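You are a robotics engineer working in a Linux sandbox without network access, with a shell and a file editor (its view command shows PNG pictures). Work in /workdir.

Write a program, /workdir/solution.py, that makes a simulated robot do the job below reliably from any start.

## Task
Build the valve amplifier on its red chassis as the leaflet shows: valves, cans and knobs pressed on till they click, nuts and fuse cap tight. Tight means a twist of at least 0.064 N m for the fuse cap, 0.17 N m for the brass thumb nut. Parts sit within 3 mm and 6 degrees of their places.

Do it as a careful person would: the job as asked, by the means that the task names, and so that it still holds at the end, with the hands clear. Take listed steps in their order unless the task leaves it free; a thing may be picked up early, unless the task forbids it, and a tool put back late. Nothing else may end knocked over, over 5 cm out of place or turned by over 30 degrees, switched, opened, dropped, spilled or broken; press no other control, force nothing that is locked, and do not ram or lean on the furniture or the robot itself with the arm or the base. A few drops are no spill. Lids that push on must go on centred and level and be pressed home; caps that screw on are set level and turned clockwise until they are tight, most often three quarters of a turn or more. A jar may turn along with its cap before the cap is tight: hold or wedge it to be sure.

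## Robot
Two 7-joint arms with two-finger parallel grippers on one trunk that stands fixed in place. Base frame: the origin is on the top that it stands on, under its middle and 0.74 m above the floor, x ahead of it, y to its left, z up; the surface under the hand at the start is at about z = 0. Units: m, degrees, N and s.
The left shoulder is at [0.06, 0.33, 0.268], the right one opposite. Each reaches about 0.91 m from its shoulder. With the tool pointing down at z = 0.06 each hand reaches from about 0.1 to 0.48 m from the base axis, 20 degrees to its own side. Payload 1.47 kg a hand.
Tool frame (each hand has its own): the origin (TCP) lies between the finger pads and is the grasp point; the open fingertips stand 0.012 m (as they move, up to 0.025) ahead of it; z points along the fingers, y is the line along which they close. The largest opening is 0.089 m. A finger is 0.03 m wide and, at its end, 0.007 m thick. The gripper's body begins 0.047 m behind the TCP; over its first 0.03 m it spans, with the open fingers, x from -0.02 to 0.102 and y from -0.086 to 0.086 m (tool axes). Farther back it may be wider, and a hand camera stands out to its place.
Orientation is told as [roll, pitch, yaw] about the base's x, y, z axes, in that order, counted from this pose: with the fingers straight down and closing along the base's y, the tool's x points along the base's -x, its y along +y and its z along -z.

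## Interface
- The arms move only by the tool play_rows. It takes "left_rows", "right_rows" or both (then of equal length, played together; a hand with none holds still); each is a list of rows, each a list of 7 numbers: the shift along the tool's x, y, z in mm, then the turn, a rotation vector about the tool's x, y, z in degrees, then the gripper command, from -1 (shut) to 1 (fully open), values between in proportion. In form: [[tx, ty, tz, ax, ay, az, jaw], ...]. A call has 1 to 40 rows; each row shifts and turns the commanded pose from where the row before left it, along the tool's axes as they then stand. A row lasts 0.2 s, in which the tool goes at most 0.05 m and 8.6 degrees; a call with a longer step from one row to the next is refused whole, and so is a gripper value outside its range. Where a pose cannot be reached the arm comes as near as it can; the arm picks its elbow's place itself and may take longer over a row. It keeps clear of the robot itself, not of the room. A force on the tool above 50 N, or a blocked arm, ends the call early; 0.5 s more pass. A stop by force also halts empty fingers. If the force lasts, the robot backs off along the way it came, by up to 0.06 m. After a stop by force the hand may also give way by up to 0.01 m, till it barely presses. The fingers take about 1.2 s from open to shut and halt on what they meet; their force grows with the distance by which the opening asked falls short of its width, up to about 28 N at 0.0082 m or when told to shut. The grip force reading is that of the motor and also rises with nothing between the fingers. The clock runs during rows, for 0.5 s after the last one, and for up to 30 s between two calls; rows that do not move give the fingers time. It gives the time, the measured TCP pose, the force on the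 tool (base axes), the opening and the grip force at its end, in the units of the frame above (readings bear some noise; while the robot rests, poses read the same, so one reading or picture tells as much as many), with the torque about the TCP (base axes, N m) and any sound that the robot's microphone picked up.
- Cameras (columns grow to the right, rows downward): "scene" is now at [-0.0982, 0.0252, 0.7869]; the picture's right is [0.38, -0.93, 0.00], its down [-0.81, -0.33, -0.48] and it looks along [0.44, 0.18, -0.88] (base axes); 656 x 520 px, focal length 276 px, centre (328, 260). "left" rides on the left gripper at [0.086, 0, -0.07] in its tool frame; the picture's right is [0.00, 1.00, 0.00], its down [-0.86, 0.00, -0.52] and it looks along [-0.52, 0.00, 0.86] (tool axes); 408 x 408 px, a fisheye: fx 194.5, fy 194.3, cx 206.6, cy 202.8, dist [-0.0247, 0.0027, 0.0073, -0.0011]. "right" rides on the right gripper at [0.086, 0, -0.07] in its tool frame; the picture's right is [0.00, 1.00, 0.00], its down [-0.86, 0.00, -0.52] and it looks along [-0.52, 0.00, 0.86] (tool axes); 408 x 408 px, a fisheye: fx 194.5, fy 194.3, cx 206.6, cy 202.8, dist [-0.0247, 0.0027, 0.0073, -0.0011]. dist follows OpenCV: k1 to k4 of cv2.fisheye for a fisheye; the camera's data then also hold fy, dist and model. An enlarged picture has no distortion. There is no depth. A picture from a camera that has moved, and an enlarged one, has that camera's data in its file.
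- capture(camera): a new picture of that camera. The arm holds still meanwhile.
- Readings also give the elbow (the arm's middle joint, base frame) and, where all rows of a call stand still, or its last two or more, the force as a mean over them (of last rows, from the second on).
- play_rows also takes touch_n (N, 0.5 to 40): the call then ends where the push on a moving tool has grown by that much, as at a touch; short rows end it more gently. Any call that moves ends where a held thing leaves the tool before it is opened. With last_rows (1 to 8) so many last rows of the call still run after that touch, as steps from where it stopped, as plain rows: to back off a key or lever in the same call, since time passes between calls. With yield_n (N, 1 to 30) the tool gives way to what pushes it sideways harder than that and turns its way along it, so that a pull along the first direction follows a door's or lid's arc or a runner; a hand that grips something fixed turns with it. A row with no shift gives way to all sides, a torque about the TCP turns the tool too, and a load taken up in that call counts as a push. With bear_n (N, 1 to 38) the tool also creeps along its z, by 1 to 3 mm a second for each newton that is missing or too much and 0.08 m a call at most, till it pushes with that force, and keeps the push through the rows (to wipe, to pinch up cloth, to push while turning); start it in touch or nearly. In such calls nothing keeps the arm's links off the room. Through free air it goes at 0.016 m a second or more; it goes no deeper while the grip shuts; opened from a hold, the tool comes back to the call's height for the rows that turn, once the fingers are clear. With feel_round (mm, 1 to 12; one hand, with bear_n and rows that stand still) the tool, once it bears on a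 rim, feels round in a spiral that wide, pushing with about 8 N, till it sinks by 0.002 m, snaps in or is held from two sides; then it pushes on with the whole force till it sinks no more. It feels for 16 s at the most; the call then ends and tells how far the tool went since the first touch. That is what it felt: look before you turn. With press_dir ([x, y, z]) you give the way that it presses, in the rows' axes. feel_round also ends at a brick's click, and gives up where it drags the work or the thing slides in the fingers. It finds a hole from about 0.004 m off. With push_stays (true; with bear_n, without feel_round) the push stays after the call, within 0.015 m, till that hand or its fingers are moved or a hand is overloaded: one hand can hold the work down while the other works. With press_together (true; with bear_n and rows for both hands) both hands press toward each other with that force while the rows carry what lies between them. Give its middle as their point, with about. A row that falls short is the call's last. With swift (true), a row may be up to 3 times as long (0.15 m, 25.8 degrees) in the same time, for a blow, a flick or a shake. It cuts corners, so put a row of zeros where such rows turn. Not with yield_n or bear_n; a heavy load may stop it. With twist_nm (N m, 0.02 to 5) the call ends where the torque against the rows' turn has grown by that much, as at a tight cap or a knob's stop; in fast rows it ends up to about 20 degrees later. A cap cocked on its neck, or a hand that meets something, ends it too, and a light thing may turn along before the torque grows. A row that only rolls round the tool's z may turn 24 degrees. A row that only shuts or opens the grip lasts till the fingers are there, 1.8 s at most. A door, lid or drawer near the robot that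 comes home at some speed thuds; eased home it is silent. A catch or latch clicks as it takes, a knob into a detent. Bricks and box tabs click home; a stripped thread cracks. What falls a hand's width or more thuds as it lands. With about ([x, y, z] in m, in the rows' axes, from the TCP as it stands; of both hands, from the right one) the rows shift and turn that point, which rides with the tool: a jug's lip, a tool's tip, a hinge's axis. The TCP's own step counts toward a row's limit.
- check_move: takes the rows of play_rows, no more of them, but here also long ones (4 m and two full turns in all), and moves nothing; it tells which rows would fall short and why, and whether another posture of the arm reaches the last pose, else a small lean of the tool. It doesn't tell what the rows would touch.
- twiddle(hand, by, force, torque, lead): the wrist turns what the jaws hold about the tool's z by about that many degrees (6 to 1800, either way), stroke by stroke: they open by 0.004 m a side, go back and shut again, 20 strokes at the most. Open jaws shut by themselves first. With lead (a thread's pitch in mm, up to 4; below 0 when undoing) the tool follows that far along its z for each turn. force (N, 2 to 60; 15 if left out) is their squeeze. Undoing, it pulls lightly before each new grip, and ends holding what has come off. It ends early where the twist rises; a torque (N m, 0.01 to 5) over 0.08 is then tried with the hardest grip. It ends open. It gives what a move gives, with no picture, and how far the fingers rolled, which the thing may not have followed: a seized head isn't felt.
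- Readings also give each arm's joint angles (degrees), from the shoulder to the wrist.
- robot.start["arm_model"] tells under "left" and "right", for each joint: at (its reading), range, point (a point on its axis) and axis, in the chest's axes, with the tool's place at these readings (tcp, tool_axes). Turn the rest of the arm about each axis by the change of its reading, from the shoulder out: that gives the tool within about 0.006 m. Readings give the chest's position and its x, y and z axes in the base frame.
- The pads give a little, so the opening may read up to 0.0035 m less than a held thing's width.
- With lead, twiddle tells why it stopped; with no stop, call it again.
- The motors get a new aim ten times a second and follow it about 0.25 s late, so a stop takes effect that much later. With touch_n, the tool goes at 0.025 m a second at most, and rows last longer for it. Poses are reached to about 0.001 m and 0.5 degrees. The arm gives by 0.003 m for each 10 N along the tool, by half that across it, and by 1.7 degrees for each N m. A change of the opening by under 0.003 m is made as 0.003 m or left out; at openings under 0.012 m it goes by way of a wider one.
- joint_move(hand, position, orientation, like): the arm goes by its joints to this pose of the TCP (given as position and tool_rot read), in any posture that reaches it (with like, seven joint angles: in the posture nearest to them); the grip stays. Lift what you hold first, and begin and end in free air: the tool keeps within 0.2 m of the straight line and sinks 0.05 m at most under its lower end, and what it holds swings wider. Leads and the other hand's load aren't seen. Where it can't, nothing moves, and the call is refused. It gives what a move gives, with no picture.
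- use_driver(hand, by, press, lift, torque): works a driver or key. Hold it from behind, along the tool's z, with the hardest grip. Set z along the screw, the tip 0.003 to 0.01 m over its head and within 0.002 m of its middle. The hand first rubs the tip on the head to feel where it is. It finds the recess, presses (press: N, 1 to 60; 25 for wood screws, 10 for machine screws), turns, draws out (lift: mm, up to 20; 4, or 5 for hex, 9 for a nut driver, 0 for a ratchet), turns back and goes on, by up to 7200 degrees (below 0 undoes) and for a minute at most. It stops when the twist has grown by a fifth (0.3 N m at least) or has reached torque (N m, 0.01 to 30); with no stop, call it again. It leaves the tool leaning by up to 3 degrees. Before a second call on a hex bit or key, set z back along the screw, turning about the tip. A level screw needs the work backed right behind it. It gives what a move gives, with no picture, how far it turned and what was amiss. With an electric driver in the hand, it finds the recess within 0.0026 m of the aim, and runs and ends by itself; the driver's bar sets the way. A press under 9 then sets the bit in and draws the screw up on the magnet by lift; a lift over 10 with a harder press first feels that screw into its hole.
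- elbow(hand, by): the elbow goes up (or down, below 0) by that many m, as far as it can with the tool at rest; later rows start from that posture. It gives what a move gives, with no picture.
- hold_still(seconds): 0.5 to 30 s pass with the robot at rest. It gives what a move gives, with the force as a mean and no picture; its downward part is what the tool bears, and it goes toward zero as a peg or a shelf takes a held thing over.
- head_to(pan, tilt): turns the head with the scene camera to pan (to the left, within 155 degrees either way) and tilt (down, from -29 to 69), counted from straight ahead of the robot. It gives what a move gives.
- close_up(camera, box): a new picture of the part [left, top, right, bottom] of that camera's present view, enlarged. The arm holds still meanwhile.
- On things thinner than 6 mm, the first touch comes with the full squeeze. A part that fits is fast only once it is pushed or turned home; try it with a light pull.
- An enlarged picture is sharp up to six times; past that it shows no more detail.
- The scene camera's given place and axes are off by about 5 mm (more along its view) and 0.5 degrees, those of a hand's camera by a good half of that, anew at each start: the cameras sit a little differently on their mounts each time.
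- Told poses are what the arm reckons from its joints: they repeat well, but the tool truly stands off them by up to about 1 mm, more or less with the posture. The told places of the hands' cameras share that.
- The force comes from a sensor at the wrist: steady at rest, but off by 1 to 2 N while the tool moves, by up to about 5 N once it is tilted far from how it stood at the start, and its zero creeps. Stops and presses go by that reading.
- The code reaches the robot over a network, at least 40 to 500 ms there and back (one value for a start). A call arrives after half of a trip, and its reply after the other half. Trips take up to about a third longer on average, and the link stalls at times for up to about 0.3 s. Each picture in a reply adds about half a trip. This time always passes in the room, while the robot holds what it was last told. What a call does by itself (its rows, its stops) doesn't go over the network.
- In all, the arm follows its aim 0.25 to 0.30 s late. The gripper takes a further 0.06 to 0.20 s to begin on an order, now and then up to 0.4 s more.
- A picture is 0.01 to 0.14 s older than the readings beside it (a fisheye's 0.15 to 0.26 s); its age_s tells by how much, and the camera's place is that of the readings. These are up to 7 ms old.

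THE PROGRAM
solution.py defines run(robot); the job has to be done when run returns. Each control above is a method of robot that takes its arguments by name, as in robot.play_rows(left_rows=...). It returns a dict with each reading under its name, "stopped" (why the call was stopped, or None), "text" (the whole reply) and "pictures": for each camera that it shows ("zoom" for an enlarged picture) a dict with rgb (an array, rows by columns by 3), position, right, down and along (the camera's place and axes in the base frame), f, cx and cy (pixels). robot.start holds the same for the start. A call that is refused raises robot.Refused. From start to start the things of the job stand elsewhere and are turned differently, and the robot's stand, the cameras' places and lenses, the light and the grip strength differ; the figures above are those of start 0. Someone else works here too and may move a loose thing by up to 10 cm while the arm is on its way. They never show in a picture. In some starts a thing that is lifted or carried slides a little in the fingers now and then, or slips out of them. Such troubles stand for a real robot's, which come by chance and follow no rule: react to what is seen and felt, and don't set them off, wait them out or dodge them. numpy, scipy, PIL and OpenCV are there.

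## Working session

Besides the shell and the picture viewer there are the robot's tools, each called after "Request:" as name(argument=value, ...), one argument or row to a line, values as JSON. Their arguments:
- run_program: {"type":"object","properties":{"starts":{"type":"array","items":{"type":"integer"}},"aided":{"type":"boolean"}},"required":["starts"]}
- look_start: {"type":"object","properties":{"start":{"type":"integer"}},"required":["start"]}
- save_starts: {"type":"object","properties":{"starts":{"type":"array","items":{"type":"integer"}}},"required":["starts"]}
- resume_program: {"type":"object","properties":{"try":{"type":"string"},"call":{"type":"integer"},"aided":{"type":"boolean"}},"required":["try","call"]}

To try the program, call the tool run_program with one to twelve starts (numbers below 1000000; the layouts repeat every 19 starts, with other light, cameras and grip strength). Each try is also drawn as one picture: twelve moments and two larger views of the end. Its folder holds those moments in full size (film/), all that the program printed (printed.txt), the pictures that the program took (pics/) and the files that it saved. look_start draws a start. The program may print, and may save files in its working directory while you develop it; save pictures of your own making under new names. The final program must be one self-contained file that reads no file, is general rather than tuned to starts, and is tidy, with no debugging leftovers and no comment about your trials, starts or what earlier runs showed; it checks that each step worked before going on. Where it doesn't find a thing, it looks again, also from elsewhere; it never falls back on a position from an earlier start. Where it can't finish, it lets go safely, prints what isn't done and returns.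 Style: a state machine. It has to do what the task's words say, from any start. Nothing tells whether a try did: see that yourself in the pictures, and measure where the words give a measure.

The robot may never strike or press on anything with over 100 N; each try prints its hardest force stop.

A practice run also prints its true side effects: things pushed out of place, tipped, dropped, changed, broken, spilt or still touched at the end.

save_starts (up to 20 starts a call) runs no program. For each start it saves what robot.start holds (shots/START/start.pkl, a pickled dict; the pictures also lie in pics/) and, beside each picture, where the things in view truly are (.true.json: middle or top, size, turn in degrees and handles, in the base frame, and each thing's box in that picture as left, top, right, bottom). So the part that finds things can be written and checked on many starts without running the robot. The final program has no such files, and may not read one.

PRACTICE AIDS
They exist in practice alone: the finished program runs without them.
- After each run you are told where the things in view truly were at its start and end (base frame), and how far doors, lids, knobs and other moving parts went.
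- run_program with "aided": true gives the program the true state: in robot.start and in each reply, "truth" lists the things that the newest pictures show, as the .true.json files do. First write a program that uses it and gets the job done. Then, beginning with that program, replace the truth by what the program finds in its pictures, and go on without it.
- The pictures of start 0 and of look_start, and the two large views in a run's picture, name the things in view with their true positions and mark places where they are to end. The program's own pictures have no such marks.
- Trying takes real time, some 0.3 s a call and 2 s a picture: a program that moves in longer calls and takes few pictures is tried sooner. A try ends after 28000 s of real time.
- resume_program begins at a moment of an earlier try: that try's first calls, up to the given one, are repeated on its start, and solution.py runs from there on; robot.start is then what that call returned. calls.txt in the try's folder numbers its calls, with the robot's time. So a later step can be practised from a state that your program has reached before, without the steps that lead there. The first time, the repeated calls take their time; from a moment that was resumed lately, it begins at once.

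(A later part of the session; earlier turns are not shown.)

Request:
run_program(
  starts=[364,366,377,374],
  aided=true,
)

```text
start 364: the program ran to its end; ended at 1462 s after 910 calls; force stops 0; side effects: none; picture: runs/040_start364/film.png
truly, at the start (base frame, m): amplifier chassis middle [0.275, 0.225, 0.077], turned -90.0 degrees; fuse middle [0.23, 0.01, 0.025], turned -90.0 degrees; valve guard middle [0.375, -0.07, 0.02], turned -90.0 degrees; small valve middle [0.328, 0.406, 0.02], turned -43.0 degrees; screening can middle [0.419, 0.437, 0.023], turned -12.0 degrees; power valve middle [0.305, 0.01, 0.053], turned -90.0 degrees; small valve middle [0.352, 0.529, 0.02], turned 172.0 degrees; screening can middle [0.385, 0.357, 0.014], turned 38.0 degrees; power valve middle [0.26, -0.216, 0.021], turned -109.0 degrees; rectifier valve middle [0.314, -0.212, 0.02], turned -111.0 degrees; cream knob middle [0.27, 0.5, 0.019], turned -177.0 degrees; cream knob middle [0.272, 0.43, 0.019], turned 144.0 degrees; cream knob middle [0.249, 0.557, 0.019], turned 139.0 degrees; fuse cap middle [0.21, -0.185, 0.021], turned -84.0 degrees; brass thumb nut middle [0.273, -0.117, 0.016], turned 144.0 degrees; brass thumb nut middle [0.181, -0.118, 0.009], turned -114.0 degrees
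truly, at the end (base frame, m): amplifier chassis middle [0.275, 0.225, 0.077], turned -90.0 degrees; fuse middle [0.216, 0.135, 0.061], turned -90.0 degrees; valve guard middle [0.269, 0.225, 0.138], turned -90.0 degrees; small valve middle [0.27, 0.261, 0.075], turned 14.0 degrees; screening can middle [0.27, 0.307, 0.077], turned -140.0 degrees; power valve middle [0.27, 0.147, 0.088], turned -140.0 degrees; small valve middle [0.27, 0.306, 0.075], turned 33.0 degrees; screening can middle [0.27, 0.261, 0.077], turned 135.0 degrees; power valve middle [0.27, 0.201, 0.088], turned 163.0 degrees; rectifier valve middle [0.331, 0.224, 0.082], turned 153.0 degrees; cream knob middle [0.218, 0.325, 0.058], turned 123.0 degrees; cream knob middle [0.218, 0.27, 0.058], turned -116.0 degrees; cream knob middle [0.218, 0.215, 0.058], turned 70.0 degrees; fuse cap middle [0.216, 0.135, 0.066], turned 78.0 degrees; brass thumb nut middle [0.27, 0.106, 0.148], turned 37.0 degrees; brass thumb nut middle [0.27, 0.344, 0.148], turned -99.0 degrees
second small valve t=345 put_down
first nut t=724 tight0.35@2176
second nut: the fingers did not close on the part as they should
second nut t=995 Xpick@462 search tight0.29@2268
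fuse cap t=1317 tight0.16@1084
The amplifier is built.
end t=1462 calls=910 real=3371 cpu=111

start 366: the program ran to its end; ended at 2037 s after 1265 calls; force stops 0; side effects: none; picture: runs/040_start366/film.png
truly, at the start (base frame, m): amplifier chassis middle [0.275, 0.225, 0.077], turned -90.0 degrees; fuse middle [0.23, 0.01, 0.025], turned -90.0 degrees; valve guard middle [0.375, -0.07, 0.02], turned -90.0 degrees; small valve middle [0.318, 0.461, 0.019], turned -171.0 degrees; screening can middle [0.284, 0.377, 0.014], turned -90.0 degrees; power valve middle [0.305, 0.01, 0.053], turned -90.0 degrees; small valve middle [0.399, 0.409, 0.02], turned -167.0 degrees; screening can middle [0.323, 0.581, 0.023], turned 68.0 degrees; power valve middle [0.305, -0.07, 0.053], turned -90.0 degrees; rectifier valve middle [0.293, -0.122, 0.024], turned 21.0 degrees; cream knob middle [0.221, 0.503, 0.019], turned -80.0 degrees; cream knob middle [0.179, 0.6, 0.014], turned -36.0 degrees; cream knob middle [0.234, 0.396, 0.019], turned 85.0 degrees; fuse cap middle [0.253, -0.073, 0.021], turned -85.0 degrees; brass thumb nut middle [0.255, -0.199, 0.016], turned -16.0 degrees; brass thumb nut middle [0.079, -0.127, 0.007], turned 168.0 degrees
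truly, at the end (base frame, m): amplifier chassis middle [0.275, 0.225, 0.077], turned -90.0 degrees; fuse middle [0.216, 0.134, 0.061], turned -90.0 degrees; valve guard middle [0.27, 0.225, 0.138], turned -90.0 degrees; small valve middle [0.27, 0.306, 0.075], turned 51.0 degrees; screening can middle [0.27, 0.261, 0.077], turned 15.0 degrees; power valve middle [0.271, 0.147, 0.088], turned -139.0 degrees; small valve middle [0.27, 0.261, 0.075], turned 55.0 degrees; screening can middle [0.27, 0.307, 0.077], turned 110.0 degrees; power valve middle [0.271, 0.201, 0.088], turned -89.0 degrees; rectifier valve middle [0.332, 0.225, 0.082], turned 160.0 degrees; cream knob middle [0.218, 0.325, 0.058], turned -179.0 degrees; cream knob middle [0.218, 0.215, 0.058], turned -160.0 degrees; cream knob middle [0.218, 0.27, 0.058], turned -104.0 degrees; fuse cap middle [0.217, 0.135, 0.066], turned 120.0 degrees; brass thumb nut middle [0.271, 0.106, 0.148], turned 175.0 degrees; brass thumb nut middle [0.27, 0.344, 0.148], turned -157.0 degrees
first small valve: the part did not go home
first small valve: the part did not go home
first small valve: the part did not go home
first small valve t=521 Xfit@203 Xfit@257 Xfit@310 put_down
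second small valve: the part did not go home
second small valve: the part did not go home
second small valve: the part did not go home
second small valve t=802 Xfit@409 Xfit@441 Xfit@473 put_down
second can t=1054 clear_way put_down put_down
first nut t=1280 tight0.26@2146
second nut t=1502 tight0.30@2188
fuse cap t=1831 tight0.13@1086
left knob t=1969 put_down
The amplifier is built.
end t=2037 calls=1265 real=4579 cpu=153

start 377: the program ran to its end; ended at 1405 s after 925 calls; force stops 0; side effects: none; picture: runs/040_start377/film.png
truly, at the start (base frame, m): amplifier chassis middle [0.284, 0.204, 0.077], turned 176.0 degrees; fuse middle [0.23, 0.01, 0.025], turned -90.0 degrees; valve guard middle [0.375, -0.07, 0.02], turned -90.0 degrees; small valve middle [0.273, 0.563, 0.02], turned 10.0 degrees; screening can middle [0.251, 0.438, 0.023], turned 2.0 degrees; power valve middle [0.305, 0.01, 0.053], turned -90.0 degrees; small valve middle [0.145, 0.563, 0.011], turned -5.0 degrees; screening can middle [0.381, 0.478, 0.023], turned -84.0 degrees; power valve middle [0.302, 0.058, 0.024], turned 175.0 degrees; rectifier valve middle [0.334, -0.117, 0.024], turned 23.0 degrees; cream knob middle [0.352, 0.401, 0.019], turned 30.0 degrees; cream knob middle [0.141, 0.5, 0.01], turned 151.0 degrees; cream knob middle [0.309, 0.55, 0.019], turned -105.0 degrees; fuse cap middle [0.259, -0.106, 0.021], turned -69.0 degrees; brass thumb nut middle [0.304, -0.215, 0.011], turned -9.0 degrees; brass thumb nut middle [0.176, -0.17, 0.011], turned 98.0 degrees
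truly, at the end (base frame, m): amplifier chassis middle [0.284, 0.204, 0.077], turned 176.0 degrees; fuse middle [0.198, 0.269, 0.061], turned -179.0 degrees; valve guard middle [0.285, 0.208, 0.138], turned 176.0 degrees; small valve middle [0.365, 0.203, 0.075], turned 77.0 degrees; screening can middle [0.366, 0.203, 0.077], turned 40.0 degrees; power valve middle [0.26, 0.21, 0.088], turned -167.0 degrees; small valve middle [0.32, 0.206, 0.075], turned -133.0 degrees; screening can middle [0.32, 0.206, 0.077], turned 31.0 degrees; power valve middle [0.206, 0.214, 0.088], turned -50.0 degrees; rectifier valve middle [0.279, 0.148, 0.082], turned -108.0 degrees; cream knob middle [0.387, 0.254, 0.058], turned -80.0 degrees; cream knob middle [0.332, 0.257, 0.058], turned 79.0 degrees; cream knob middle [0.278, 0.261, 0.058], turned 84.0 degrees; fuse cap middle [0.198, 0.269, 0.066], turned 149.0 degrees; brass thumb nut middle [0.165, 0.217, 0.148], turned -95.0 degrees; brass thumb nut middle [0.403, 0.2, 0.148], turned 117.0 degrees
first nut: the right hand did not get there: stopped in row 7 (right hand): the held thing left the tool; the commanded pose is now the measured one
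first nut t=691 put_down Xpass_over@373 search tight0.28@2226
second nut: the right hand did not get there: stopped in row 8 (right hand): the held thing left the tool; the commanded pose is now the measured one
second nut t=909 !thud@479 Xfit@479 search tight0.26@2143
fuse cap t=1236 tight0.17@1057
The amplifier is built.
end t=1405 calls=925 real=3321 cpu=114

start 374: the program ran to its end; ended at 969 s after 639 calls; force stops 0; side effects: none; picture: runs/040_start374/film.png
truly, at the start (base frame, m): amplifier chassis middle [0.303, 0.228, 0.077], turned 16.0 degrees; fuse middle [0.23, 0.01, 0.025], turned -90.0 degrees; valve guard middle [0.375, -0.07, 0.02], turned -90.0 degrees; small valve middle [0.223, 0.313, 0.011], turned -80.0 degrees; screening can middle [0.357, 0.609, 0.021], turned -31.0 degrees; power valve middle [0.305, 0.01, 0.053], turned -90.0 degrees; small valve middle [0.345, 0.53, 0.02], turned -65.0 degrees; screening can middle [0.414, 0.43, 0.022], turned 66.0 degrees; power valve middle [0.257, -0.143, 0.024], turned 52.0 degrees; rectifier valve middle [0.251, -0.06, 0.024], turned -119.0 degrees; cream knob middle [0.259, 0.593, 0.019], turned 26.0 degrees; cream knob middle [0.196, 0.491, 0.019], turned -40.0 degrees; cream knob middle [0.244, 0.515, 0.019], turned -173.0 degrees; fuse cap middle [0.172, -0.041, 0.011], turned 170.0 degrees; brass thumb nut middle [0.199, -0.111, 0.016], turned -32.0 degrees; brass thumb nut middle [0.202, -0.183, 0.016], turned -162.0 degrees
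truly, at the end (base frame, m): amplifier chassis middle [0.303, 0.228, 0.077], turned 16.0 degrees; fuse middle [0.245, -0.126, 0.025], turned -122.0 degrees; valve guard middle [0.361, -0.09, 0.004], turned 123.0 degrees; small valve middle [0.27, 0.214, 0.075], turned 58.0 degrees; screening can middle [0.27, 0.214, 0.077], turned -21.0 degrees; power valve middle [0.38, 0.244, 0.088], turned -40.0 degrees; small valve middle [0.227, 0.201, 0.075], turned 94.0 degrees; screening can middle [0.226, 0.201, 0.077], turned -22.0 degrees; power valve middle [0.329, 0.23, 0.088], turned -108.0 degrees; rectifier valve middle [0.29, 0.282, 0.082], turned -111.0 degrees; cream knob middle [0.259, 0.593, 0.019], turned 26.0 degrees; cream knob middle [0.196, 0.491, 0.019], turned -40.0 degrees; cream knob middle [0.244, 0.515, 0.019], turned -173.0 degrees; fuse cap middle [0.172, -0.041, 0.011], turned 170.0 degrees; brass thumb nut middle [0.138, -0.194, 0.016], turned -78.0 degrees; brass thumb nut middle [0.093, -0.251, 0.016], turned 153.0 degrees
first small valve: the fingers met something on their way to the part
first small valve: the fingers cannot get at the small valve
first small valve t=360 Xpick@169 Xclear_way@200
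second small valve: the fingers met something on their way to the part
second small valve: the fingers cannot get at the small valve
second small valve t=540 Xpick@259 Xclear_way@290 clear_way drag clear_way drag
guard: the left hand did not get there: stopped in row 4 (left hand): the held thing left the tool; the commanded pose is now the measured one
guard: the fingers did not close on the part as they should
guard: the right hand did not get there: stopped in row 11 (right hand): the held thing left the tool; the commanded pose is now the measured one
guard: the fingers did not close on the part as they should
guard: the fingers did not close on the part as they should
guard: the fingers did not close on the part as they should
guard: the fingers did not close on the part as they should
guard: the fingers did not close on the part as they should
guard: the fingers did not close on the part as they should
guard: the fingers did not close on the part as they should
the fingers did not close on the part as they should
dev stop
end t=969 calls=639 real=2077 cpu=133  Xfit@482 search Xpick@510 Xput_down@529 search Xpick@551 Xpick@563 Xpick@575 Xpick@589 Xpick@601 Xpick@613 Xpick@627 Xpick@639
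```

```bash
cd /workdir; cat dev/f.sh; cat dev/r1.py | head -40; grep -n -v "^PRESS" runs/040_start374/printed.txt | cut -c1-220 | sed -n 1,140p
```

```text
f () 
{ 
    awk -v a=$2 -v b=$3 '{n=$1; gsub(/[\[\]]/,"",n); if (n+0>=a && n+0<=b) print}' $1/log.txt | grep -v "cpu " | sed 's/play_rows //; s/press_dir=\[[^]]*\]//; s/stopped in row \([0-9]*\) ([a-z]* hand):/STOP\1/; s/_rows//g' | cut -c1-${4:-230}
}
# usage: r1.py run:n,n,n run:n ... -> sheet of recorded pictures
from lib import *
import cv2
ims=[]
for a in sys.argv[1:]:
    run,ns=a.split(':'); rec={r['n']:r for r in pickle.load(open(glob.glob(f'/workdir/runs/{run}/rec.pkl')[0],'rb'))}
    if ns.isalpha() or '_' in ns: ns=[n for n,r in rec.items() if r['tag']==ns]
    else: ns=map(int,ns.split(','))
    for n in ns:
        im=cv2.resize(rec[n]['pic']['rgb'],(int(os.environ.get("W",300)),)*2,interpolation=cv2.INTER_AREA); cv2.putText(im,f'{run[-3:]}:{n}',(2,12),0,.45,(255,0,255),1,cv2.LINE_AA); ims.append(im)
sheet(ims)
1:first small valve: the fingers met something on their way to the part
2:first small valve: the fingers cannot get at the small valve
3:first small valve t=360 Xpick@169 Xclear_way@200
4:second small valve: the fingers met something on their way to the part
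5:second small valve: the fingers cannot get at the small valve
6:second small valve t=540 Xpick@259 Xclear_way@290 clear_way drag clear_way drag
7:guard: the left hand did not get there: stopped in row 4 (left hand): the held thing left the tool; the commanded pose is now the measured one
8:guard: the fingers did not close on the part as they should
9:guard: the right hand did not get there: stopped in row 11 (right hand): the held thing left the tool; the commanded pose is now the measured one
10:guard: the fingers did not close on the part as they should
11:guard: the fingers did not close on the part as they should
12:guard: the fingers did not close on the part as they should
13:guard: the fingers did not close on the part as they should
14:guard: the fingers did not close on the part as they should
15:guard: the fingers did not close on the part as they should
16:guard: the fingers did not close on the part as they should
17:the fingers did not close on the part as they should
18:dev stop
19:end t=969 calls=639 real=2077 cpu=133  Xfit@482 search Xpick@510 Xput_down@529 search Xpick@551 Xpick@563 Xpick@575 Xpick@589 Xpick@601 Xpick@613 Xpick@627 Xpick@639
```

View /workdir/runs/040_start374/film.png

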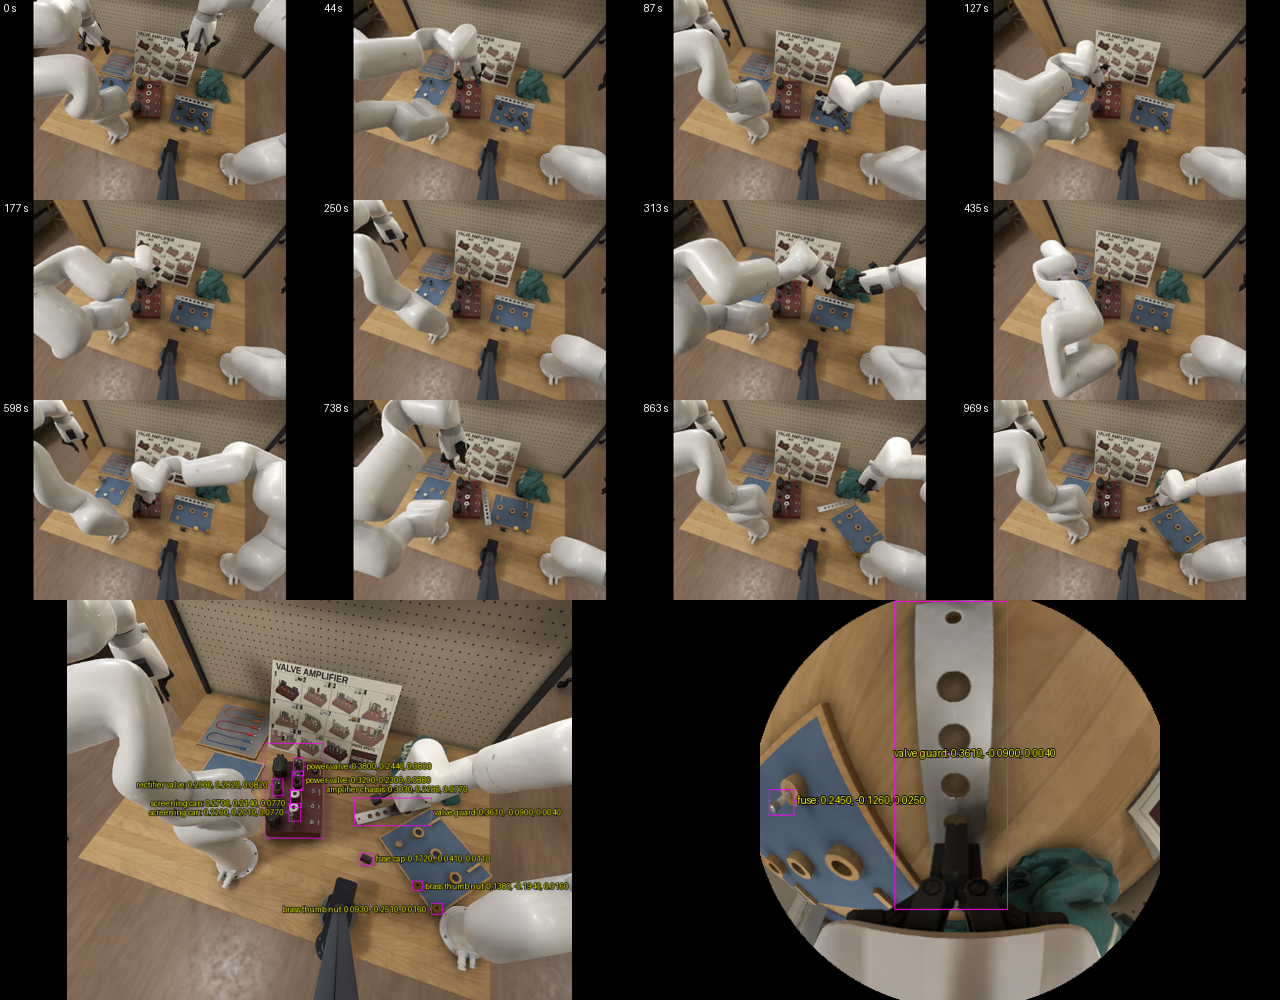

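```bash
cd /workdir/runs; grep -h "^end" 039_*/printed.txt | cut -c1-60; ls -ld --time-style=full-iso 039_* 040_* | awk '{print $7,$9}' | cut -c1-8,19-; . ../dev/f.sh; f 040_start374 468 530 200
```

```text
end t=1554 calls=888 real=2498 cpu=120 
end t=1812 calls=909 real=2817 cpu=155 
end t=1496 calls=861 real=2350 cpu=122 
end t=1309 calls=786 real=2117 cpu=117 
end t=622 calls=549 real=1472 cpu=129  Xfit@358 Xfit@372 Xfi
end t=1334 calls=839 real=2181 cpu=111 
end t=1835 calls=991 real=3029 cpu=125 
end t=1562 calls=833 real=2702 cpu=119 
end t=1505 calls=911 real=2481 cpu=117 
end t=1617 calls=1027 real=2795 cpu=153 
end t=616 calls=640 real=1266 cpu=158  Xpick@65 !thud@67 sea
end t=1619 calls=943 real=2656 cpu=138 
10:27:18 039_start333
10:31:56 039_start336
10:24:53 039_start337
10:19:27 039_start338
10:07:31 039_start339
10:20:23 039_start340
10:36:36 039_start341
10:29:16 039_start343
10:25:18 039_start345
10:32:00 039_start347
10:04:49 039_start348
10:28:24 039_start350
11:42:27 040_start364
12:02:03 040_start366
11:20:47 040_start374
11:40:59 040_start377
468 699.1 check_move right=8  every row is in reach
469 702.3 right=8 swift=True  R [389.1,-154.5,226.8] [0.2,-0.2,159.7] F[0.0,-0.3,0.1] T[0.05,-0.01,0.01] w38.1/0.0 q[3,-20,23,136,8,63,41]
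470 702.3 close_up camera=right 
   [470] INSPECT valve guard [376.1 -71.2  22.2] -> [375.3 -70.9  21.6] [-0.0, 1.0, -0.0] s1.70 err[ 0.3 -0.9  1.6] tilt 90/0
   [470] == PICK guard
471 702.3 check_move right=6  every row is in reach
472 707.1 right=6 swift=True  R [398.4,-453.2,279.5] [0.0,0.1,160.1] F[-0.1,-0.2,0.1] T[0.04,-0.02,0.01] w38.1/0.0 q[-12,-23,-7,131,-3,72,3]
473 707.1 check_move left=21  every row is in reach
474 711.4 left=16 swift=True  L [371.8,-70.8,58.6] [0.1,0.0,-90.1] F[-0.3,-0.2,-0.1] T[0.03,-0.05,0.01] w54.0/0.0 q[12,28,42,118,-28,43,161]
475 713.8 left=8 touch_n=4  L [375.7,-70.3,37.4] [0.1,0.0,-89.6] F[0.1,-0.1,-0.1] T[0.01,0.0,0.02] w54.0/0.1 q[13,32,41,118,-31,41,164]
476 716.0 left=1  L [375.6,-70.3,37.5] [0.2,0.0,-89.6] F[0.1,0.2,-0.2] T[-0.06,0.0,0.02] w38.1/28.1 q[13,31,41,118,-31,41,164]
477 717.1 left=2  L [375.7,-70.2,86.8] [0.1,0.0,-89.6] F[-0.1,-0.2,-1.7] T[0.04,-0.03,0.0] w38.1/27.8 q[10,25,45,117,-25,47,159]
   [477]  L phi90[-14,16]x-1
   [477] == DECIDE guard
   [477] == FIT guard
478 717.1 check_move left=9  every row is in reach
479 720.3 left=9 swift=True  L [230.4,36.7,265.6] [0.3,0.0,170.4] F[0.4,-0.1,-1.8] T[0.02,0.05,0.0] w38.1/27.9 q[16,-34,36,136,20,74,31]
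480 720.3 close_up camera=left 
   [480] CHASSIS 303.9 228.1 15.83 ([0.303, 0.228, 0.077], 16.0) 
481 720.3 check_move left=8  every row is in reach
482 722.5 left=5 swift=True  L [301.7,181.1,210.3] [0.3,0.0,-170.1] F[0.0,-0.4,-0.3] T[0.08,-0.01,0.01] w0.0/1.6 q[6,-40,22,152,16,67,27] STOP4 the held thing left the tool
   [482] SETBACK the left hand did not get there: STOP4 the held thing left the tool; the commanded pose is now the measured one
   [482] == RECOVER guard
483 723.5 left=1  L [301.5,181.0,210.1] [0.2,0.1,-170.1] F[-0.1,-0.5,-0.3] T[0.08,-0.03,0.01] w0.0/20.5 q[6,-40,23,152,16,67,27]
484 725.3 left=1  L [301.5,181.0,210.1] [0.2,0.1,-170.1] F[-0.1,-0.5,-0.4] T[0.09,-0.02,0.01] w48.5/0.0 q[6,-40,23,152,16,67,27]
   [484] == CHOOSE guard
   [484] == SEARCH guard
485 725.3 check_move left=8  every row is in reach
486 728.2 left=8 swift=True  L [262.6,190.3,352.8] [0.1,0.1,59.9] F[-0.1,-0.3,-0.2] T[0.05,-0.02,0.01] w48.5/0.1 q[41,-45,-4,133,-2,92,-82]
487 728.2 close_up camera=left 
488 728.2 close_up camera=left 
489 728.2 close_up camera=left 
490 728.2 close_up camera=left 
491 728.2 check_move left=11  every row is in reach
492 733.2 left=11 swift=True  L [297.8,250.3,353.2] [0.1,-0.1,-119.6] F[0.2,-0.3,-0.2] T[0.05,0.03,0.01] w48.5/0.0 q[-17,-49,21,132,16,95,58]
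493 733.2 close_up camera=left 
494 733.2 close_up camera=left 
495 733.2 close_up camera=left 
496 733.2 close_up camera=left 
   [496] SURVEY [('valve guard', [293, 99, 8], 2.25), ('thumb nut', [204, -185, 16], 1.97), ('thumb nut', [201, -113, 16], 1.96), ('fuse cap', [173, -42, 12], 1.79), ('knob', [245, 515, 19], 1.83), ('
   [496] == CHOOSE guard
   [496] == INSPECT guard
497 733.2 check_move left=8  every row is in reach
498 741.0 left=8 swift=True  L [379.4,647.8,280.6] [-0.2,0.1,-135.3] F[-0.2,-0.3,-0.3] T[0.05,-0.04,0.0] w48.5/0.0 q[-28,-6,-16,114,-2,71,1]
499 741.0 check_move right=9  every row is in reach
500 744.6 right=9 swift=True  R [355.3,83.3,211.6] [-0.1,0.2,140.3] F[-0.1,-0.3,0.2] T[0.06,-0.03,0.0] w38.1/0.0 q[10,12,48,110,-10,63,101]
501 744.6 close_up camera=right 
502 744.6 check_move right=13  every row is in reach
503 749.1 right=13 swift=True  R [250.5,169.8,212.3] [-0.1,0.1,0.2] F[-0.3,-0.3,0.1] T[0.07,-0.04,0.01] w38.1/0.1 q[7,40,80,100,-41,76,-84]
504 749.1 close_up camera=right 
   [504] INSPECT valve guard [293.3  99.1   7.6] -> [293.1  98.6  10.4] [0.92, 0.38, -0.03] s1.86 err[ 1.1 -0.4  1.4] tilt 92/5
   [504] == PICK guard
505 749.1 check_move right=13  every row is in reach
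506 756.5 right=13 swift=True  R [397.9,-452.8,278.5] [-0.1,-0.1,160.1] F[0.0,-0.2,0.3] T[0.05,-0.02,0.01] w38.1/0.0 q[-126,48,126,128,-37,86,34]
507 756.5 check_move left=20  every row is in reach
508 760.7 left=15 swift=True  L [274.8,90.4,55.5] [-0.1,1.9,22.3] F[0.0,-0.4,-0.2] T[0.06,-0.01,0.0] w45.1/0.1 q[42,-7,6,158,5,30,-114]
509 763.1 left=8 touch_n=4  L [275.9,91.3,33.4] [-0.1,1.9,22.5] F[-0.1,-0.4,-0.1] T[0.06,-0.02,0.01] w45.1/0.0 q[42,-3,6,159,5,24,-114]
510 764.8 left=1  L [277.1,90.1,37.3] [-0.2,1.8,22.4] F[0.1,-0.3,0.1] T[0.04,0.0,0.01] w0.0/22.2 q[41,-3,6,158,5,25,-114] STOP1 the held thing left the tool
   [510] SETBACK the fingers did not close on the part as they should
   [510] == RECOVER guard
511 766.6 left=1  L [277.3,89.6,37.5] [-0.4,1.8,22.4] F[0.2,-0.6,2.1] T[0.04,0.02,0.0] w8.1/0.1 q[42,-3,6,158,5,25,-115]
512 768.0 left=3  L [276.6,90.3,96.8] [-0.4,1.7,22.4] F[-0.3,-0.2,-0.2] T[0.03,-0.05,0.0] w8.1/0.1 q[42,-15,6,157,5,39,-114]
   [512] == CHOOSE guard
   [512] == INSPECT guard
513 768.0 check_move left=14  every row is in reach
514 772.3 left=14 swift=True  L [378.8,647.9,280.5] [-0.2,-0.1,-135.1] F[0.0,-0.5,-0.2] T[0.08,-0.01,0.0] w8.1/0.0 q[-27,-6,-17,114,-2,71,2]
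515 774.0 elbow hand=right by=0.07  R [397.8,-452.6,278.5] [0.0,-0.2,160.1] F[0.0,0.1,0.3] T[0.02,-0.01,0.01] w38.1/0.2 q[-171,25,156,131,-10,73,10]
516 778.1 joint_move hand=right position=[0.4, -0.45, 0.28] orientation=[0.0, -0.2, 160.1] like=[-19.99, -22.93, 0.0, 130.82, -0.0, 72.11, 0.01]  R [397.9,-452.0,278.6] [0.1,-0.2,160.4] F[0.0,0.2,0.2]
517 778.1 check_move right=9  every row is in reach
518 781.0 right=9 swift=True  R [357.2,83.7,215.4] [0.0,-0.2,139.6] F[-0.1,0.1,0.2] T[0.01,-0.03,0.02] w38.1/0.1 q[1,14,58,109,-13,64,104]
519 781.0 close_up camera=right 
520 781.0 check_move right=13  every row is in reach
521 785.3 right=13 swift=True  R [250.9,168.6,214.0] [0.1,-0.2,-0.2] F[-0.1,0.1,-0.1] T[0.02,-0.03,0.01] w38.1/0.1 q[5,49,88,100,-50,82,-78]
522 785.3 close_up camera=right 
   [522] INSPECT valve guard [293.1  98.6  10.4] -> [289.9 106.1  10.2] [0.94, 0.34, -0.03] s1.75 err[0.9 0.1 2.2] tilt 91/5
   [522] == PICK guard
523 785.3 check_move right=11  every row is in reach
524 791.7 right=6 swift=True  R [179.4,64.0,53.0] [-0.3,-8.5,20.2] F[-0.3,-0.7,0.5] T[0.13,-0.04,0.03] w54.0/0.0 q[-8,51,85,138,-74,62,-73]
525 793.9 right=7 touch_n=4  R [179.3,65.8,33.3] [0.2,-8.5,20.0] F[0.2,-0.5,0.3] T[0.11,0.03,0.02] w54.0/0.0 q[-6,53,81,138,-78,60,-71]
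526 795.5 right=1  R [179.2,65.4,33.7] [0.2,-8.6,20.0] F[0.0,-1.3,3.8] T[0.05,0.0,-0.08] w38.5/27.8 q[-6,53,82,138,-78,60,-71]
527 796.7 right=2  R [179.0,65.7,82.8] [0.2,-8.3,20.0] F[-0.2,-0.6,-1.0] T[0.07,0.02,0.0] w38.1/27.8 q[-11,51,91,138,-70,64,-76]
   [527]  R phi80[99,135]x-113
   [527] == DECIDE guard
   [527] == PUT_DOWN guard
528 796.7 check_move right=25  every row is in reach
529 800.0 right=22 swift=True  R [304.6,-40.6,149.4] [0.3,3.9,-115.9] F[-0.5,0.3,0.1] T[-0.04,-0.07,-0.02] w0.0/22.4 q[-57,41,110,143,-46,58,20] STOP11 the held thing left the tool
   [529] SETBACK the right hand did not get there: STOP11 the held thing left the tool; the commanded pose is now the measured one
   [529] == RECOVER guard
530 801.1 right=1  R [304.6,-41.0,149.1] [0.2,3.8,-115.9] F[0.0,0.0,0.1] T[0.02,-0.01,0.01] w0.0/22.3 q[-57,41,110,143,-46,59,20]
```

```bash
cd /workdir/runs; . ../dev/f.sh; f 040_start374 531 590 190 | grep -v "check_move\|close_up"
```

```text
531 802.9 right=1  R [304.6,-41.0,149.1] [0.3,3.8,-115.9] F[0.3,-0.1,0.0] T[0.03,0.03,0.01] w48.5/0.0 q[-57,41,110,143,-46,59,20]
533 805.5 right=8 swift=True  R [397.7,-453.7,279.5] [-0.1,0.0,160.1] F[0.2,0.0,0.2] T[0.02,0.02,0.01] w48.5/0.0 q[-116,58,124,127,-45,94,42]
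   [533] == CHOOSE guard
   [533] == SEARCH guard
534 807.4 elbow hand=right by=0.11  R [397.8,-452.4,279.3] [0.0,-0.1,160.2] F[0.1,0.2,0.2] T[-0.01,0.0,0.01] w48.5/0.0 q[-158,29,146,130,-16,75,15]
535 811.5 joint_move hand=right position=[0.4, -0.45, 0.28] orientation=[0.0, -0.1, 160.2] like=[-19.99, -22.93, 0.0, 130.82, -0.0, 72.11, 0.01]  R [397.8,-452.0,278.8] [0.1,-0.1,160.5] F[0.
537 815.0 right=8 swift=True  R [336.7,-12.7,178.0] [0.0,0.1,159.9] F[0.0,0.0,0.4] T[0.03,-0.01,0.01] w48.5/0.0 q[-3,-9,50,132,9,54,62]
540 820.0 right=13 swift=True  R [274.4,-10.4,177.2] [0.1,0.0,19.6] F[0.0,-0.1,0.4] T[0.04,-0.02,0.0] w48.5/0.1 q[28,-14,27,139,8,54,-150]
   [541] SURVEY [('thumb nut', [204, -185, 16], 1.97), ('thumb nut', [201, -113, 16], 1.96), ('fuse cap', [173, -42, 12], 1.79), ('knob', [245, 515, 19], 1.83), ('knob', [197, 491, 18], 1.79
   [541] == CHOOSE guard
   [541] == INSPECT guard
543 824.6 right=5 swift=True  R [335.3,-32.7,213.8] [0.1,0.2,-40.4] F[0.1,-0.3,0.1] T[0.07,0.01,0.01] w48.5/0.1 q[18,-13,28,131,7,60,-98]
546 828.9 right=13 swift=True  R [436.6,-120.9,214.5] [0.1,0.1,99.6] F[0.1,0.2,0.5] T[-0.01,0.0,0.01] w48.5/0.0 q[-13,-8,41,126,6,61,104]
   [547] INSPECT valve guard [360.2 -91.2  10. ] -> [359.8 -91.5  12. ] [-0.54, 0.84, 0.0] s1.73 err[ 0.8 -0.5  4. ] tilt 90/5
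   [547] == PICK guard
549 835.4 right=14 swift=True  R [360.0,-92.1,49.4] [-0.2,-0.2,-57.6] F[0.2,0.2,0.5] T[0.0,0.01,0.01] w54.4/0.1 q[8,4,30,147,-5,30,-80]
550 837.4 right=6 touch_n=4  R [359.2,-91.2,34.2] [0.0,0.3,-57.6] F[-0.2,0.0,0.0] T[0.03,-0.04,0.01] w54.4/0.0 q[9,7,29,147,-7,27,-79]
551 839.2 right=1  R [359.5,-91.0,34.3] [0.1,0.3,-57.6] F[-0.3,0.1,0.2] T[0.01,-0.07,0.0] w0.0/20.2 q[9,7,29,147,-7,26,-78]
   [551] SETBACK the fingers did not close on the part as they should
   [551] == RECOVER guard
552 840.6 right=1  R [359.4,-91.0,34.2] [0.1,0.3,-57.6] F[0.0,-0.3,0.4] T[0.07,-0.01,0.0] w8.1/0.1 q[9,7,29,147,-7,26,-78]
553 842.0 right=3  R [358.4,-91.1,95.0] [0.2,0.2,-57.6] F[0.0,0.1,0.5] T[0.01,-0.03,0.01] w8.1/0.1 q[8,-4,30,146,4,38,-87]
   [553] == CHOOSE guard
   [553] == INSPECT guard
555 844.0 right=4 swift=True  R [351.0,-2.7,216.3] [0.1,0.0,-17.3] F[0.0,0.0,0.2] T[0.03,-0.01,0.0] w8.1/0.0 q[10,-7,37,125,5,60,-118]
558 848.9 right=16 swift=True  R [488.9,-130.1,216.1] [0.1,0.1,62.5] F[0.3,0.0,0.2] T[0.03,0.03,0.01] w8.1/0.0 q[-5,2,31,117,-1,61,143]
   [559] INSPECT valve guard [359.8 -91.5  12. ] -> [361.9 -90.7  12. ] [0.54, -0.84, -0.0] s1.51 err[ 0.9 -0.7  8. ] tilt 90/3
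   [559] == PICK guard
561 854.2 right=7 swift=True  R [367.4,-99.2,48.7] [0.1,0.1,122.9] F[0.3,-0.1,0.3] T[0.06,0.03,0.01] w54.4/0.0 q[2,5,34,146,-6,30,98]
562 856.0 right=5 touch_n=4  R [367.7,-99.4,34.0] [0.1,0.1,122.8] F[0.3,-0.1,0.3] T[0.05,0.03,0.0] w54.4/0.1 q[-2,9,38,146,-12,27,103]
563 857.8 right=1  R [367.8,-99.5,34.2] [0.0,0.1,122.8] F[-0.2,-0.1,0.2] T[0.04,-0.04,0.01] w0.0/22.4 q[-2,9,38,146,-12,27,103]
   [563] SETBACK the fingers did not close on the part as they should
   [563] == RECOVER guard
564 859.2 right=1  R [367.7,-99.5,34.1] [0.1,0.1,122.8] F[0.3,0.2,0.4] T[0.01,0.03,0.01] w8.1/0.1 q[-2,9,38,146,-12,27,103]
565 860.5 right=2  R [367.6,-99.2,94.3] [-0.2,0.1,122.9] F[0.1,0.1,-0.2] T[0.01,-0.01,0.01] w8.1/0.2 q[-4,-4,41,145,4,38,91]
   [565] == CHOOSE guard
   [565] == INSPECT guard
567 863.1 right=6 swift=True  R [370.0,-180.6,216.4] [-0.3,0.1,162.7] F[0.0,-0.2,0.1] T[0.06,-0.01,0.01] w8.1/0.0 q[1,-26,22,142,11,62,34]
570 866.0 right=6 swift=True  R [232.4,-52.7,215.9] [-0.3,-0.2,-117.0] F[0.0,-0.1,0.1] T[0.05,-0.01,0.0] w8.1/0.0 q[30,-30,25,144,14,64,-17]
   [571] INSPECT valve guard [361.9 -90.7  12. ] -> [361.8 -91.1  12. ] [0.54, -0.84, -0.0] s1.49 err[ 0.8 -1.1  8. ] tilt 90/3
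   [571] == PICK guard
573 871.9 right=10 swift=True  R [359.4,-88.3,49.0] [-0.2,0.0,122.5] F[0.3,0.0,-0.1] T[0.04,0.03,0.0] w54.0/0.0 q[-2,5,40,147,-7,29,102]
574 873.7 right=5 touch_n=4  R [359.3,-86.0,34.4] [-0.2,-0.1,122.5] F[0.0,0.0,0.1] T[0.03,-0.02,0.0] w54.0/0.1 q[-1,9,39,146,-12,27,106]
575 875.7 right=1  R [359.1,-86.2,34.5] [0.1,-0.1,122.5] F[0.1,0.0,0.2] T[0.04,0.01,0.01] w0.0/21.4 q[-1,9,39,146,-12,27,105]
   [575] SETBACK the fingers did not close on the part as they should
   [575] == RECOVER guard
576 877.1 right=1  R [359.1,-86.3,34.4] [0.1,-0.1,122.5] F[-0.2,0.2,0.2] T[-0.01,-0.03,0.01] w8.1/0.1 q[-1,9,39,146,-12,27,105]
577 878.5 right=3  R [358.7,-85.7,94.9] [0.0,-0.1,122.5] F[0.0,0.2,0.1] T[0.01,0.0,0.0] w8.1/0.0 q[-2,-4,42,145,4,38,94]
579 881.4 right=9 swift=True  R [399.4,-453.0,280.6] [0.2,0.1,159.9] F[0.1,0.0,0.2] T[0.02,0.02,0.0] w8.1/0.0 q[-15,-23,-4,131,-2,72,2]
   [579] == CHOOSE guard
   [579] == INSPECT guard
581 883.6 right=5 swift=True  R [370.2,-175.7,215.9] [0.4,0.1,160.3] F[0.1,0.5,0.0] T[-0.03,0.0,0.0] w8.1/0.1 q[0,-25,24,141,11,63,37]
584 886.5 right=6 swift=True  R [229.7,-51.3,218.0] [-0.3,0.4,-119.5] F[0.2,-0.1,0.1] T[0.04,0.03,0.01] w8.1/0.1 q[28,-32,27,145,16,65,-16]
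   [585] INSPECT valve guard [361.8 -91.1  12. ] -> [362.  -90.8  12.1] [-0.54, 0.84, 0.0] s1.53 err[ 1.  -0.8  8.1] tilt 90/3
   [585] == PICK guard
587 892.1 right=9 swift=True  R [372.9,-109.4,49.1] [0.1,0.0,122.4] F[0.2,0.0,0.0] T[0.04,0.01,0.01] w54.0/0.1 q[-7,5,42,147,-7,30,98]
588 894.0 right=5 touch_n=4  R [373.6,-107.3,33.8] [0.1,-0.1,122.9] F[0.3,0.2,-0.5] T[0.01,0.04,0.0] w54.0/0.0 q[-6,9,40,146,-12,27,102]
589 895.8 right=1  R [373.5,-107.1,34.6] [0.1,0.0,122.9] F[-0.1,0.0,0.1] T[0.04,-0.02,0.0] w0.0/22.3 q[-6,9,40,146,-12,27,102]
   [589] SETBACK the fingers did not close on the part as they should
   [589] == RECOVER guard
590 897.0 right=1  R [373.5,-107.1,34.5] [0.1,0.0,122.9] F[0.2,-0.1,0.0] T[0.05,0.02,0.0] w8.1/0.0 q[-6,9,40,146,-12,27,102]
```

```bash
cd /workdir/dev/src; cat 30_parts.py
```

```text
# ---------------------------------------------------------------------------------------------- the parts

# ranges of lightness, yellowness and redness (see tones and likeness), counted from those of the wooden bench top
COLOURS = {"wood": ((-1.0, 9), (-0.15, 0.17), (-0.16, 0.09)), "mat": ((-2.6, -0.5), (-9, -0.46), (-0.3, 0.03)),
           "green": ((-9, 9), (-9, 0.0), (-9, -0.33)), "dark": ((-9, -1.05), (-0.54, 0.7), (-0.3, 0.14)),
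           "steel": ((-1.1, 9), (-0.47, -0.15), (-0.1, 0.1)), "cream": ((-0.7, 9), (-0.38, -0.1), (-0.12, 0.04)),
           "brown": ((-1.3, 9), (-0.3, 9), (0.1, 0.33)), "brass": ((-9, 9), (0.14, 9), (-9, -0.07)),
           "red": ((-9, 9), (-9, 9), (0.25, 9))}
COLOUR_RANGES = np.array(list(COLOURS.values()), np.float32)
BOARD = 0.009   # the height of the boards that the parts are laid out on


def spread_over(weights, count):
    """Indices of that many samples, spread evenly by weight."""
    sums = np.cumsum(weights, dtype=float)
    return np.searchsorted(sums, (np.arange(count) + 0.5) / count * sums[-1])


@dataclass(frozen=True, eq=False)
class Round:
    """A kind of round part. Its profile runs from the middle of its foot to the middle of its top, each corner as
    (radius in mm, height in mm, colour of the face that ends there, whether the corner shows as a line)."""
    name: str
    colour: str
    profile: tuple
    rests: tuple   # the tilts at which it may come to rest
    sure: float    # the agreement with the pictures from which it counts as found
    doubt: float = 0.0   # how much more it takes if it seems to stand on end, as then it looks like many a thing

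    @cached_property
    def corners(self):
        corners = np.array([(0, 0)] + [corner[:2] for corner in self.profile]) * MM
        return corners - [0, corners[:, 1].max() / 2]

    @cached_property
    def radius(self):
        return self.corners[:, 0].max()

    @cached_property
    def length(self):
        return 2 * self.corners[:, 1].max()

    def radius_at(self, z):
        return np.interp(z, self.corners[:, 1] + 1e-7 * np.arange(len(self.corners)), self.corners[:, 0], -1, -1)

    def underside(self, axes):
        """For each axis, the lowest points of the profile's corners and the two flanks, counted from the centre."""
        down = unit(axes * axes[:, 2:] - UP)[:, None]
        flank = self.radius * np.cross(down, axes[:, None])
        return np.hstack([self.corners[:, :1] * down + self.corners[:, 1:] * axes[:, None], flank, -flank])

    def solids(self, centre, axis):
        return [rod(centre + low * axis, centre + high * axis, max(a, b))
                for (a, low), (b, high) in itertools.pairwise(self.corners) if high - low > MM]

    def struck(self, points, direction):
        """Whether rays from the points pass through it."""
        path = points[:, None] + np.arange(0.5 * MM, self.length + self.radius, 0.7 * MM)[:, None] * direction
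        return (np.hypot(path[..., 0], path[..., 1]) < self.radius_at(path[..., 2]) - 0.25 * MM).any(1)

    def aspect(self, slant):
        """Even samples of the lines and faces that show to an eye in the x-z plane, at the slant from the axis:
        points on the lines, the ways across them, which of them are outline, points on faces, their colours."""
        eye = rotation([0, slant, 0]) @ UP
        ring = heading(np.arange(1.0, 360, 2))
        steps = np.diff(self.corners, axis=0)
        normals = [n * ring - m * UP for m, n in unit(steps)]
        lines, faces = [], []
        for k, (_, _, colour, sharp) in enumerate(self.profile):
            radius, z = np.linspace(*self.corners[k:k + 2], 2 * int(np.linalg.norm(steps[k]) / MM) + 3)[1::2].T
            length = np.linalg.norm(steps[k]) / len(z)
            points = radius[:, None, None] * ring + z[:, None, None] * UP
            facing = normals[k] @ eye
            if colour:
                area = radius[:, None] * length * np.maximum(facing, 0)
                faces.append(np.c_[area.ravel(), points.reshape(-1, 3), np.full(area.size, list(COLOURS).index(colour))])
            for j in np.flatnonzero((facing * np.roll(facing, 1) < 0)):
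                tangent = unit(steps[k, 0] * ring[j] + steps[k, 1] * UP) * length
                lines.append(np.c_[points[:, j], np.tile([*tangent, *normals[k][j]], (len(z), 1))])
            if k + 1 < len(steps):
                beyond, (radius, z) = normals[k + 1] @ eye, self.corners[k + 1]
                shows = (facing * beyond < 0) | (bool(sharp) & (np.maximum(facing, beyond) > 0))
                lines.append(np.c_[radius * ring + z * UP, np.cross(UP, ring) * radius * np.radians(2),
                                   normals[k] + normals[k + 1]][shows])
        points, tangents, outward = np.split(np.vstack(lines), 3, 1)
        across = np.cross(tangents, eye)
        chosen = spread_over(np.linalg.norm(across, axis=1) * ~self.struck(points, eye), 72)
        points, across = points[chosen], unit(across[chosen] * np.sum(across * outward, 1)[chosen, None])
        outline = ~self.struck(points + MM * across - self.radius * eye, eye) & ~self.struck(points + MM * across, -eye)
        faces = np.vstack(faces)
        faces = faces[spread_over(faces[:, 0], 401)]
        faces = faces[spread_over(~self.struck(faces[:, 1:4], eye), 48)]
        return np.float32(points), np.float32(across), outline, np.float32(faces[:, 1:4]), faces[:, 4].astype(int)

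    @cached_property
    def aspects(self):
        return [np.array(column) for column in zip(*(self.aspect(slant) for slant in np.arange(2, 181, 4)))]

    def showing(self, axes, toward):
        """For each pose, its own axes and its aspect to an eye in the given direction."""
        slant = (angle_between(axes, toward) / 4.001).astype(int)
        return frame(axes, toward + 1e-6), [column[slant] for column in self.aspects]


@dataclass(frozen=True, eq=False)
class Plate:
    """A kind of flat thing, with its axis along its x. All in mm, and counted from its centre."""
    name: str
    colour: str
    size: tuple
    rim: float           # the width of its wooden rim
    holes: tuple = ()    # x, y, radius
    stands: tuple = ()   # x, y, radius, top
    blocks: tuple = ()   # x, y, length, width, top
    sure: float = 1.3
    roll: float = 0.0    # degrees about its length
    rests = (90,)
    doubt = 0.0

    @property
    def length(self):
        return self.size[0] * MM

    @property
    def radius(self):
        return self.size[1] * MM / 2

    def underside(self, axes):
        return np.linspace(-0.4, 0.4, 5)[:, None] * self.length * axes[:, None] - self.size[2] * MM / 2 * UP

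    def axes(self, axis):
        return frame(UP - axis * axis[..., 2:], axis) @ rotation([self.roll, 0, 0])

    def solids(self, centre, axis):
        axes = self.axes(axis)
        return ([Solid(centre, axes, np.array(self.size) * MM / 2)]
                + [rod(centre + axes @ [x, y, 0] * MM, centre + axes @ [x, y, top] * MM, radius * MM)
                   for x, y, radius, top in self.stands]
                + [Solid(centre + axes @ [x, y, top / 2] * MM, axes, np.array([*size, top]) * MM / 2)
                   for x, y, *size, top in self.blocks])

    @cached_property
    def aspect(self):
        half = np.array(self.size) / 2 - [self.rim, self.rim, 0]
        sides, ring = heading(np.arange(4) * 90.0), heading(np.arange(0, 360, 30.0))
        lines = [[*((side + along * np.cross(UP, side) + UP) * half), *side, 1] for side in sides
                 for along in np.linspace(-0.9, 0.9, int(np.abs(np.cross(UP, side)) @ half / 5) + 4)]
        lines += [[*(radius * way + [x, y, top]), *way, 0] for way in ring
                  for x, y, radius, top in self.stands + tuple((*hole, half[2]) for hole in self.holes)]
        faces = [[x * half[0], y * half[1], half[2], list(COLOURS).index(self.colour)]
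                 for x in np.linspace(-0.95, 0.95, 12) for y in (-0.8, -0.6, 0.6, 0.8)]
        faces += [[*(0.8 * radius * way + [x, y, top]), list(COLOURS).index("wood")]
                  for x, y, radius, top in self.stands for way in ring]
        lines, faces = np.float32(lines), np.float32(faces)
        return lines[:, :3] * MM, lines[:, 3:6], lines[:, 6] > 0, faces[:, :3] * MM, faces[:, 3].astype(int)

    def showing(self, axes, toward):
        """As for a round part. Where it has no rim, the outline of a side that faces the eye is its lower edge."""
        own, (points, across, outline, *faces) = self.axes(axes), self.aspect
        facing = outline & (self.rim == 0) & (np.einsum("ni,nij->nj", toward, own) @ across.T > 0)
        return own, (points - np.float32(facing[..., None] * self.size[2] * MM * UP), across, outline, *faces)


def valve(name, base, radius, length):
    """A valve with a base that is 1.2 mm wider all round than its glass."""
    pins = (9.5, 0, "steel", 0), (9.5, 11.5, "steel", 0)
    foot = (radius, 11.5, base, 1), (radius, 28.5, base, 1), (radius - 1.2, 28.5, base, 0)
    glass = (radius - 1.2, length - 13.5, "dark", 0), (radius - 4, length - 6.5, "dark", 0), (0, length, "dark", 0)
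    return Round(name, "dark", pins + foot + glass, (90, 0), 0.78, 0.15)


RECTIFIER = valve("rectifier", "brown", 14.7, 71)
POWER_VALVE = valve("power valve", "dark", 15.6, 83)
SMALL_VALVE = Round("small valve", "dark", ((6, 0, "steel", 0), (6, 7, "steel", 0), (10.3, 7, "dark", 1), (10.3, 44, "dark", 0),
                                            (7.5, 50, "dark", 0), (0, 56, "dark", 0)), (90, 0), 0.88, 0.5)
CAN = Round("screening can", "steel", ((12.5, 0, None, 1), (14.2, 0, None, 1), (14.2, 63, "steel", 1), (5.5, 63, None, 1),
                                       (0, 63, None, 0)), (90, 0, 180), 1.15, 0.15)
CAP = Round("fuse cap", "dark", ((7, 0, "dark", 1), (11, 0, None, 1), (11, 12, "dark", 0), (11.5, 12.5, "dark", 0),
                                 (11.5, 31, "dark", 0), (10.5, 32, "dark", 1), (0, 32, None, 0)), (90, 0, 180), 1.15)
KNOB = Round("knob", "cream", ((3.3, 0, "dark", 1), (11.5, 0, "cream", 1), (11.5, 12, "cream", 0), (10.3, 19, "cream", 1),
                               (8.3, 19, "cream", 1), (0, 19, "steel", 0)), (0, 30, 90, 180), 1.2)
NUT = Round("thumb nut", "brass", ((3, 0, "dark", 1), (6, 0, "brass", 1), (6, 4, "brass", 0), (12, 4, "brass", 1),
                                   (12, 14, "brass", 1), (3, 14, "brass", 1), (0, 14, "dark", 0)), (0, 25, 50, 90, 180), 1.2)
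FUSE = Round("fuse", "steel", ((3.1, 0, "steel", 1), (3.1, 6, "steel", 1), (3.1, 26, None, 1), (3.1, 32, "steel", 1),
                               (0, 32, "steel", 0)), (90, 0), 0.8)
GUARD = Plate("valve guard", "steel", (260, 38, 6), 0,
              holes=(*((27 * k, 0, 7.9) for k in range(-3, 4)), (-118, 0, 3.5), (118, 0, 3.5)))
VALVE_BOARD = Plate("valve board", "mat", (219, 263, 9), 6.5, blocks=((75, -84, 50, 8, 12.5), (75, 84, 50, 8, 12.5)),
                    stands=((-70, 80, 11, 17.5), (5, 80, 17.3, 17.5), (5, 0, 17.3, 17.5), (5, -80, 17.3, 17.5)))
CAN_BOARD = Plate("can board", "mat", (219, 209, 9), 6.5, stands=((0, 0, 13.7, 16.5), (0, -75, 13.7, 16.5)))
LEAD_BOARD = Plate("lead board", "steel", (251, 251, 9), 6.5, blocks=((0, 0, 200, 200, 12),), sure=1.0)
BOARDS = (VALVE_BOARD, CAN_BOARD, LEAD_BOARD)


@dataclass(eq=False)
class Part:
    kind: Round | Plate
    centre: np.ndarray
    axis: np.ndarray   # from its foot to its top
    score: float = 0.0
    roll: float = 0.0  # of the guard, if it has fallen on something

    @property
    def shape(self):
        return replace(self.kind, roll=self.roll) if self.roll else self.kind

    def solids(self):
        return self.shape.solids(self.centre, self.axis)

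    def skin(self, step=0.005):
        return np.vstack([solid.surface(step) for solid in self.solids()])

    def distance(self, points):
        return clearance(points, self.solids())
```

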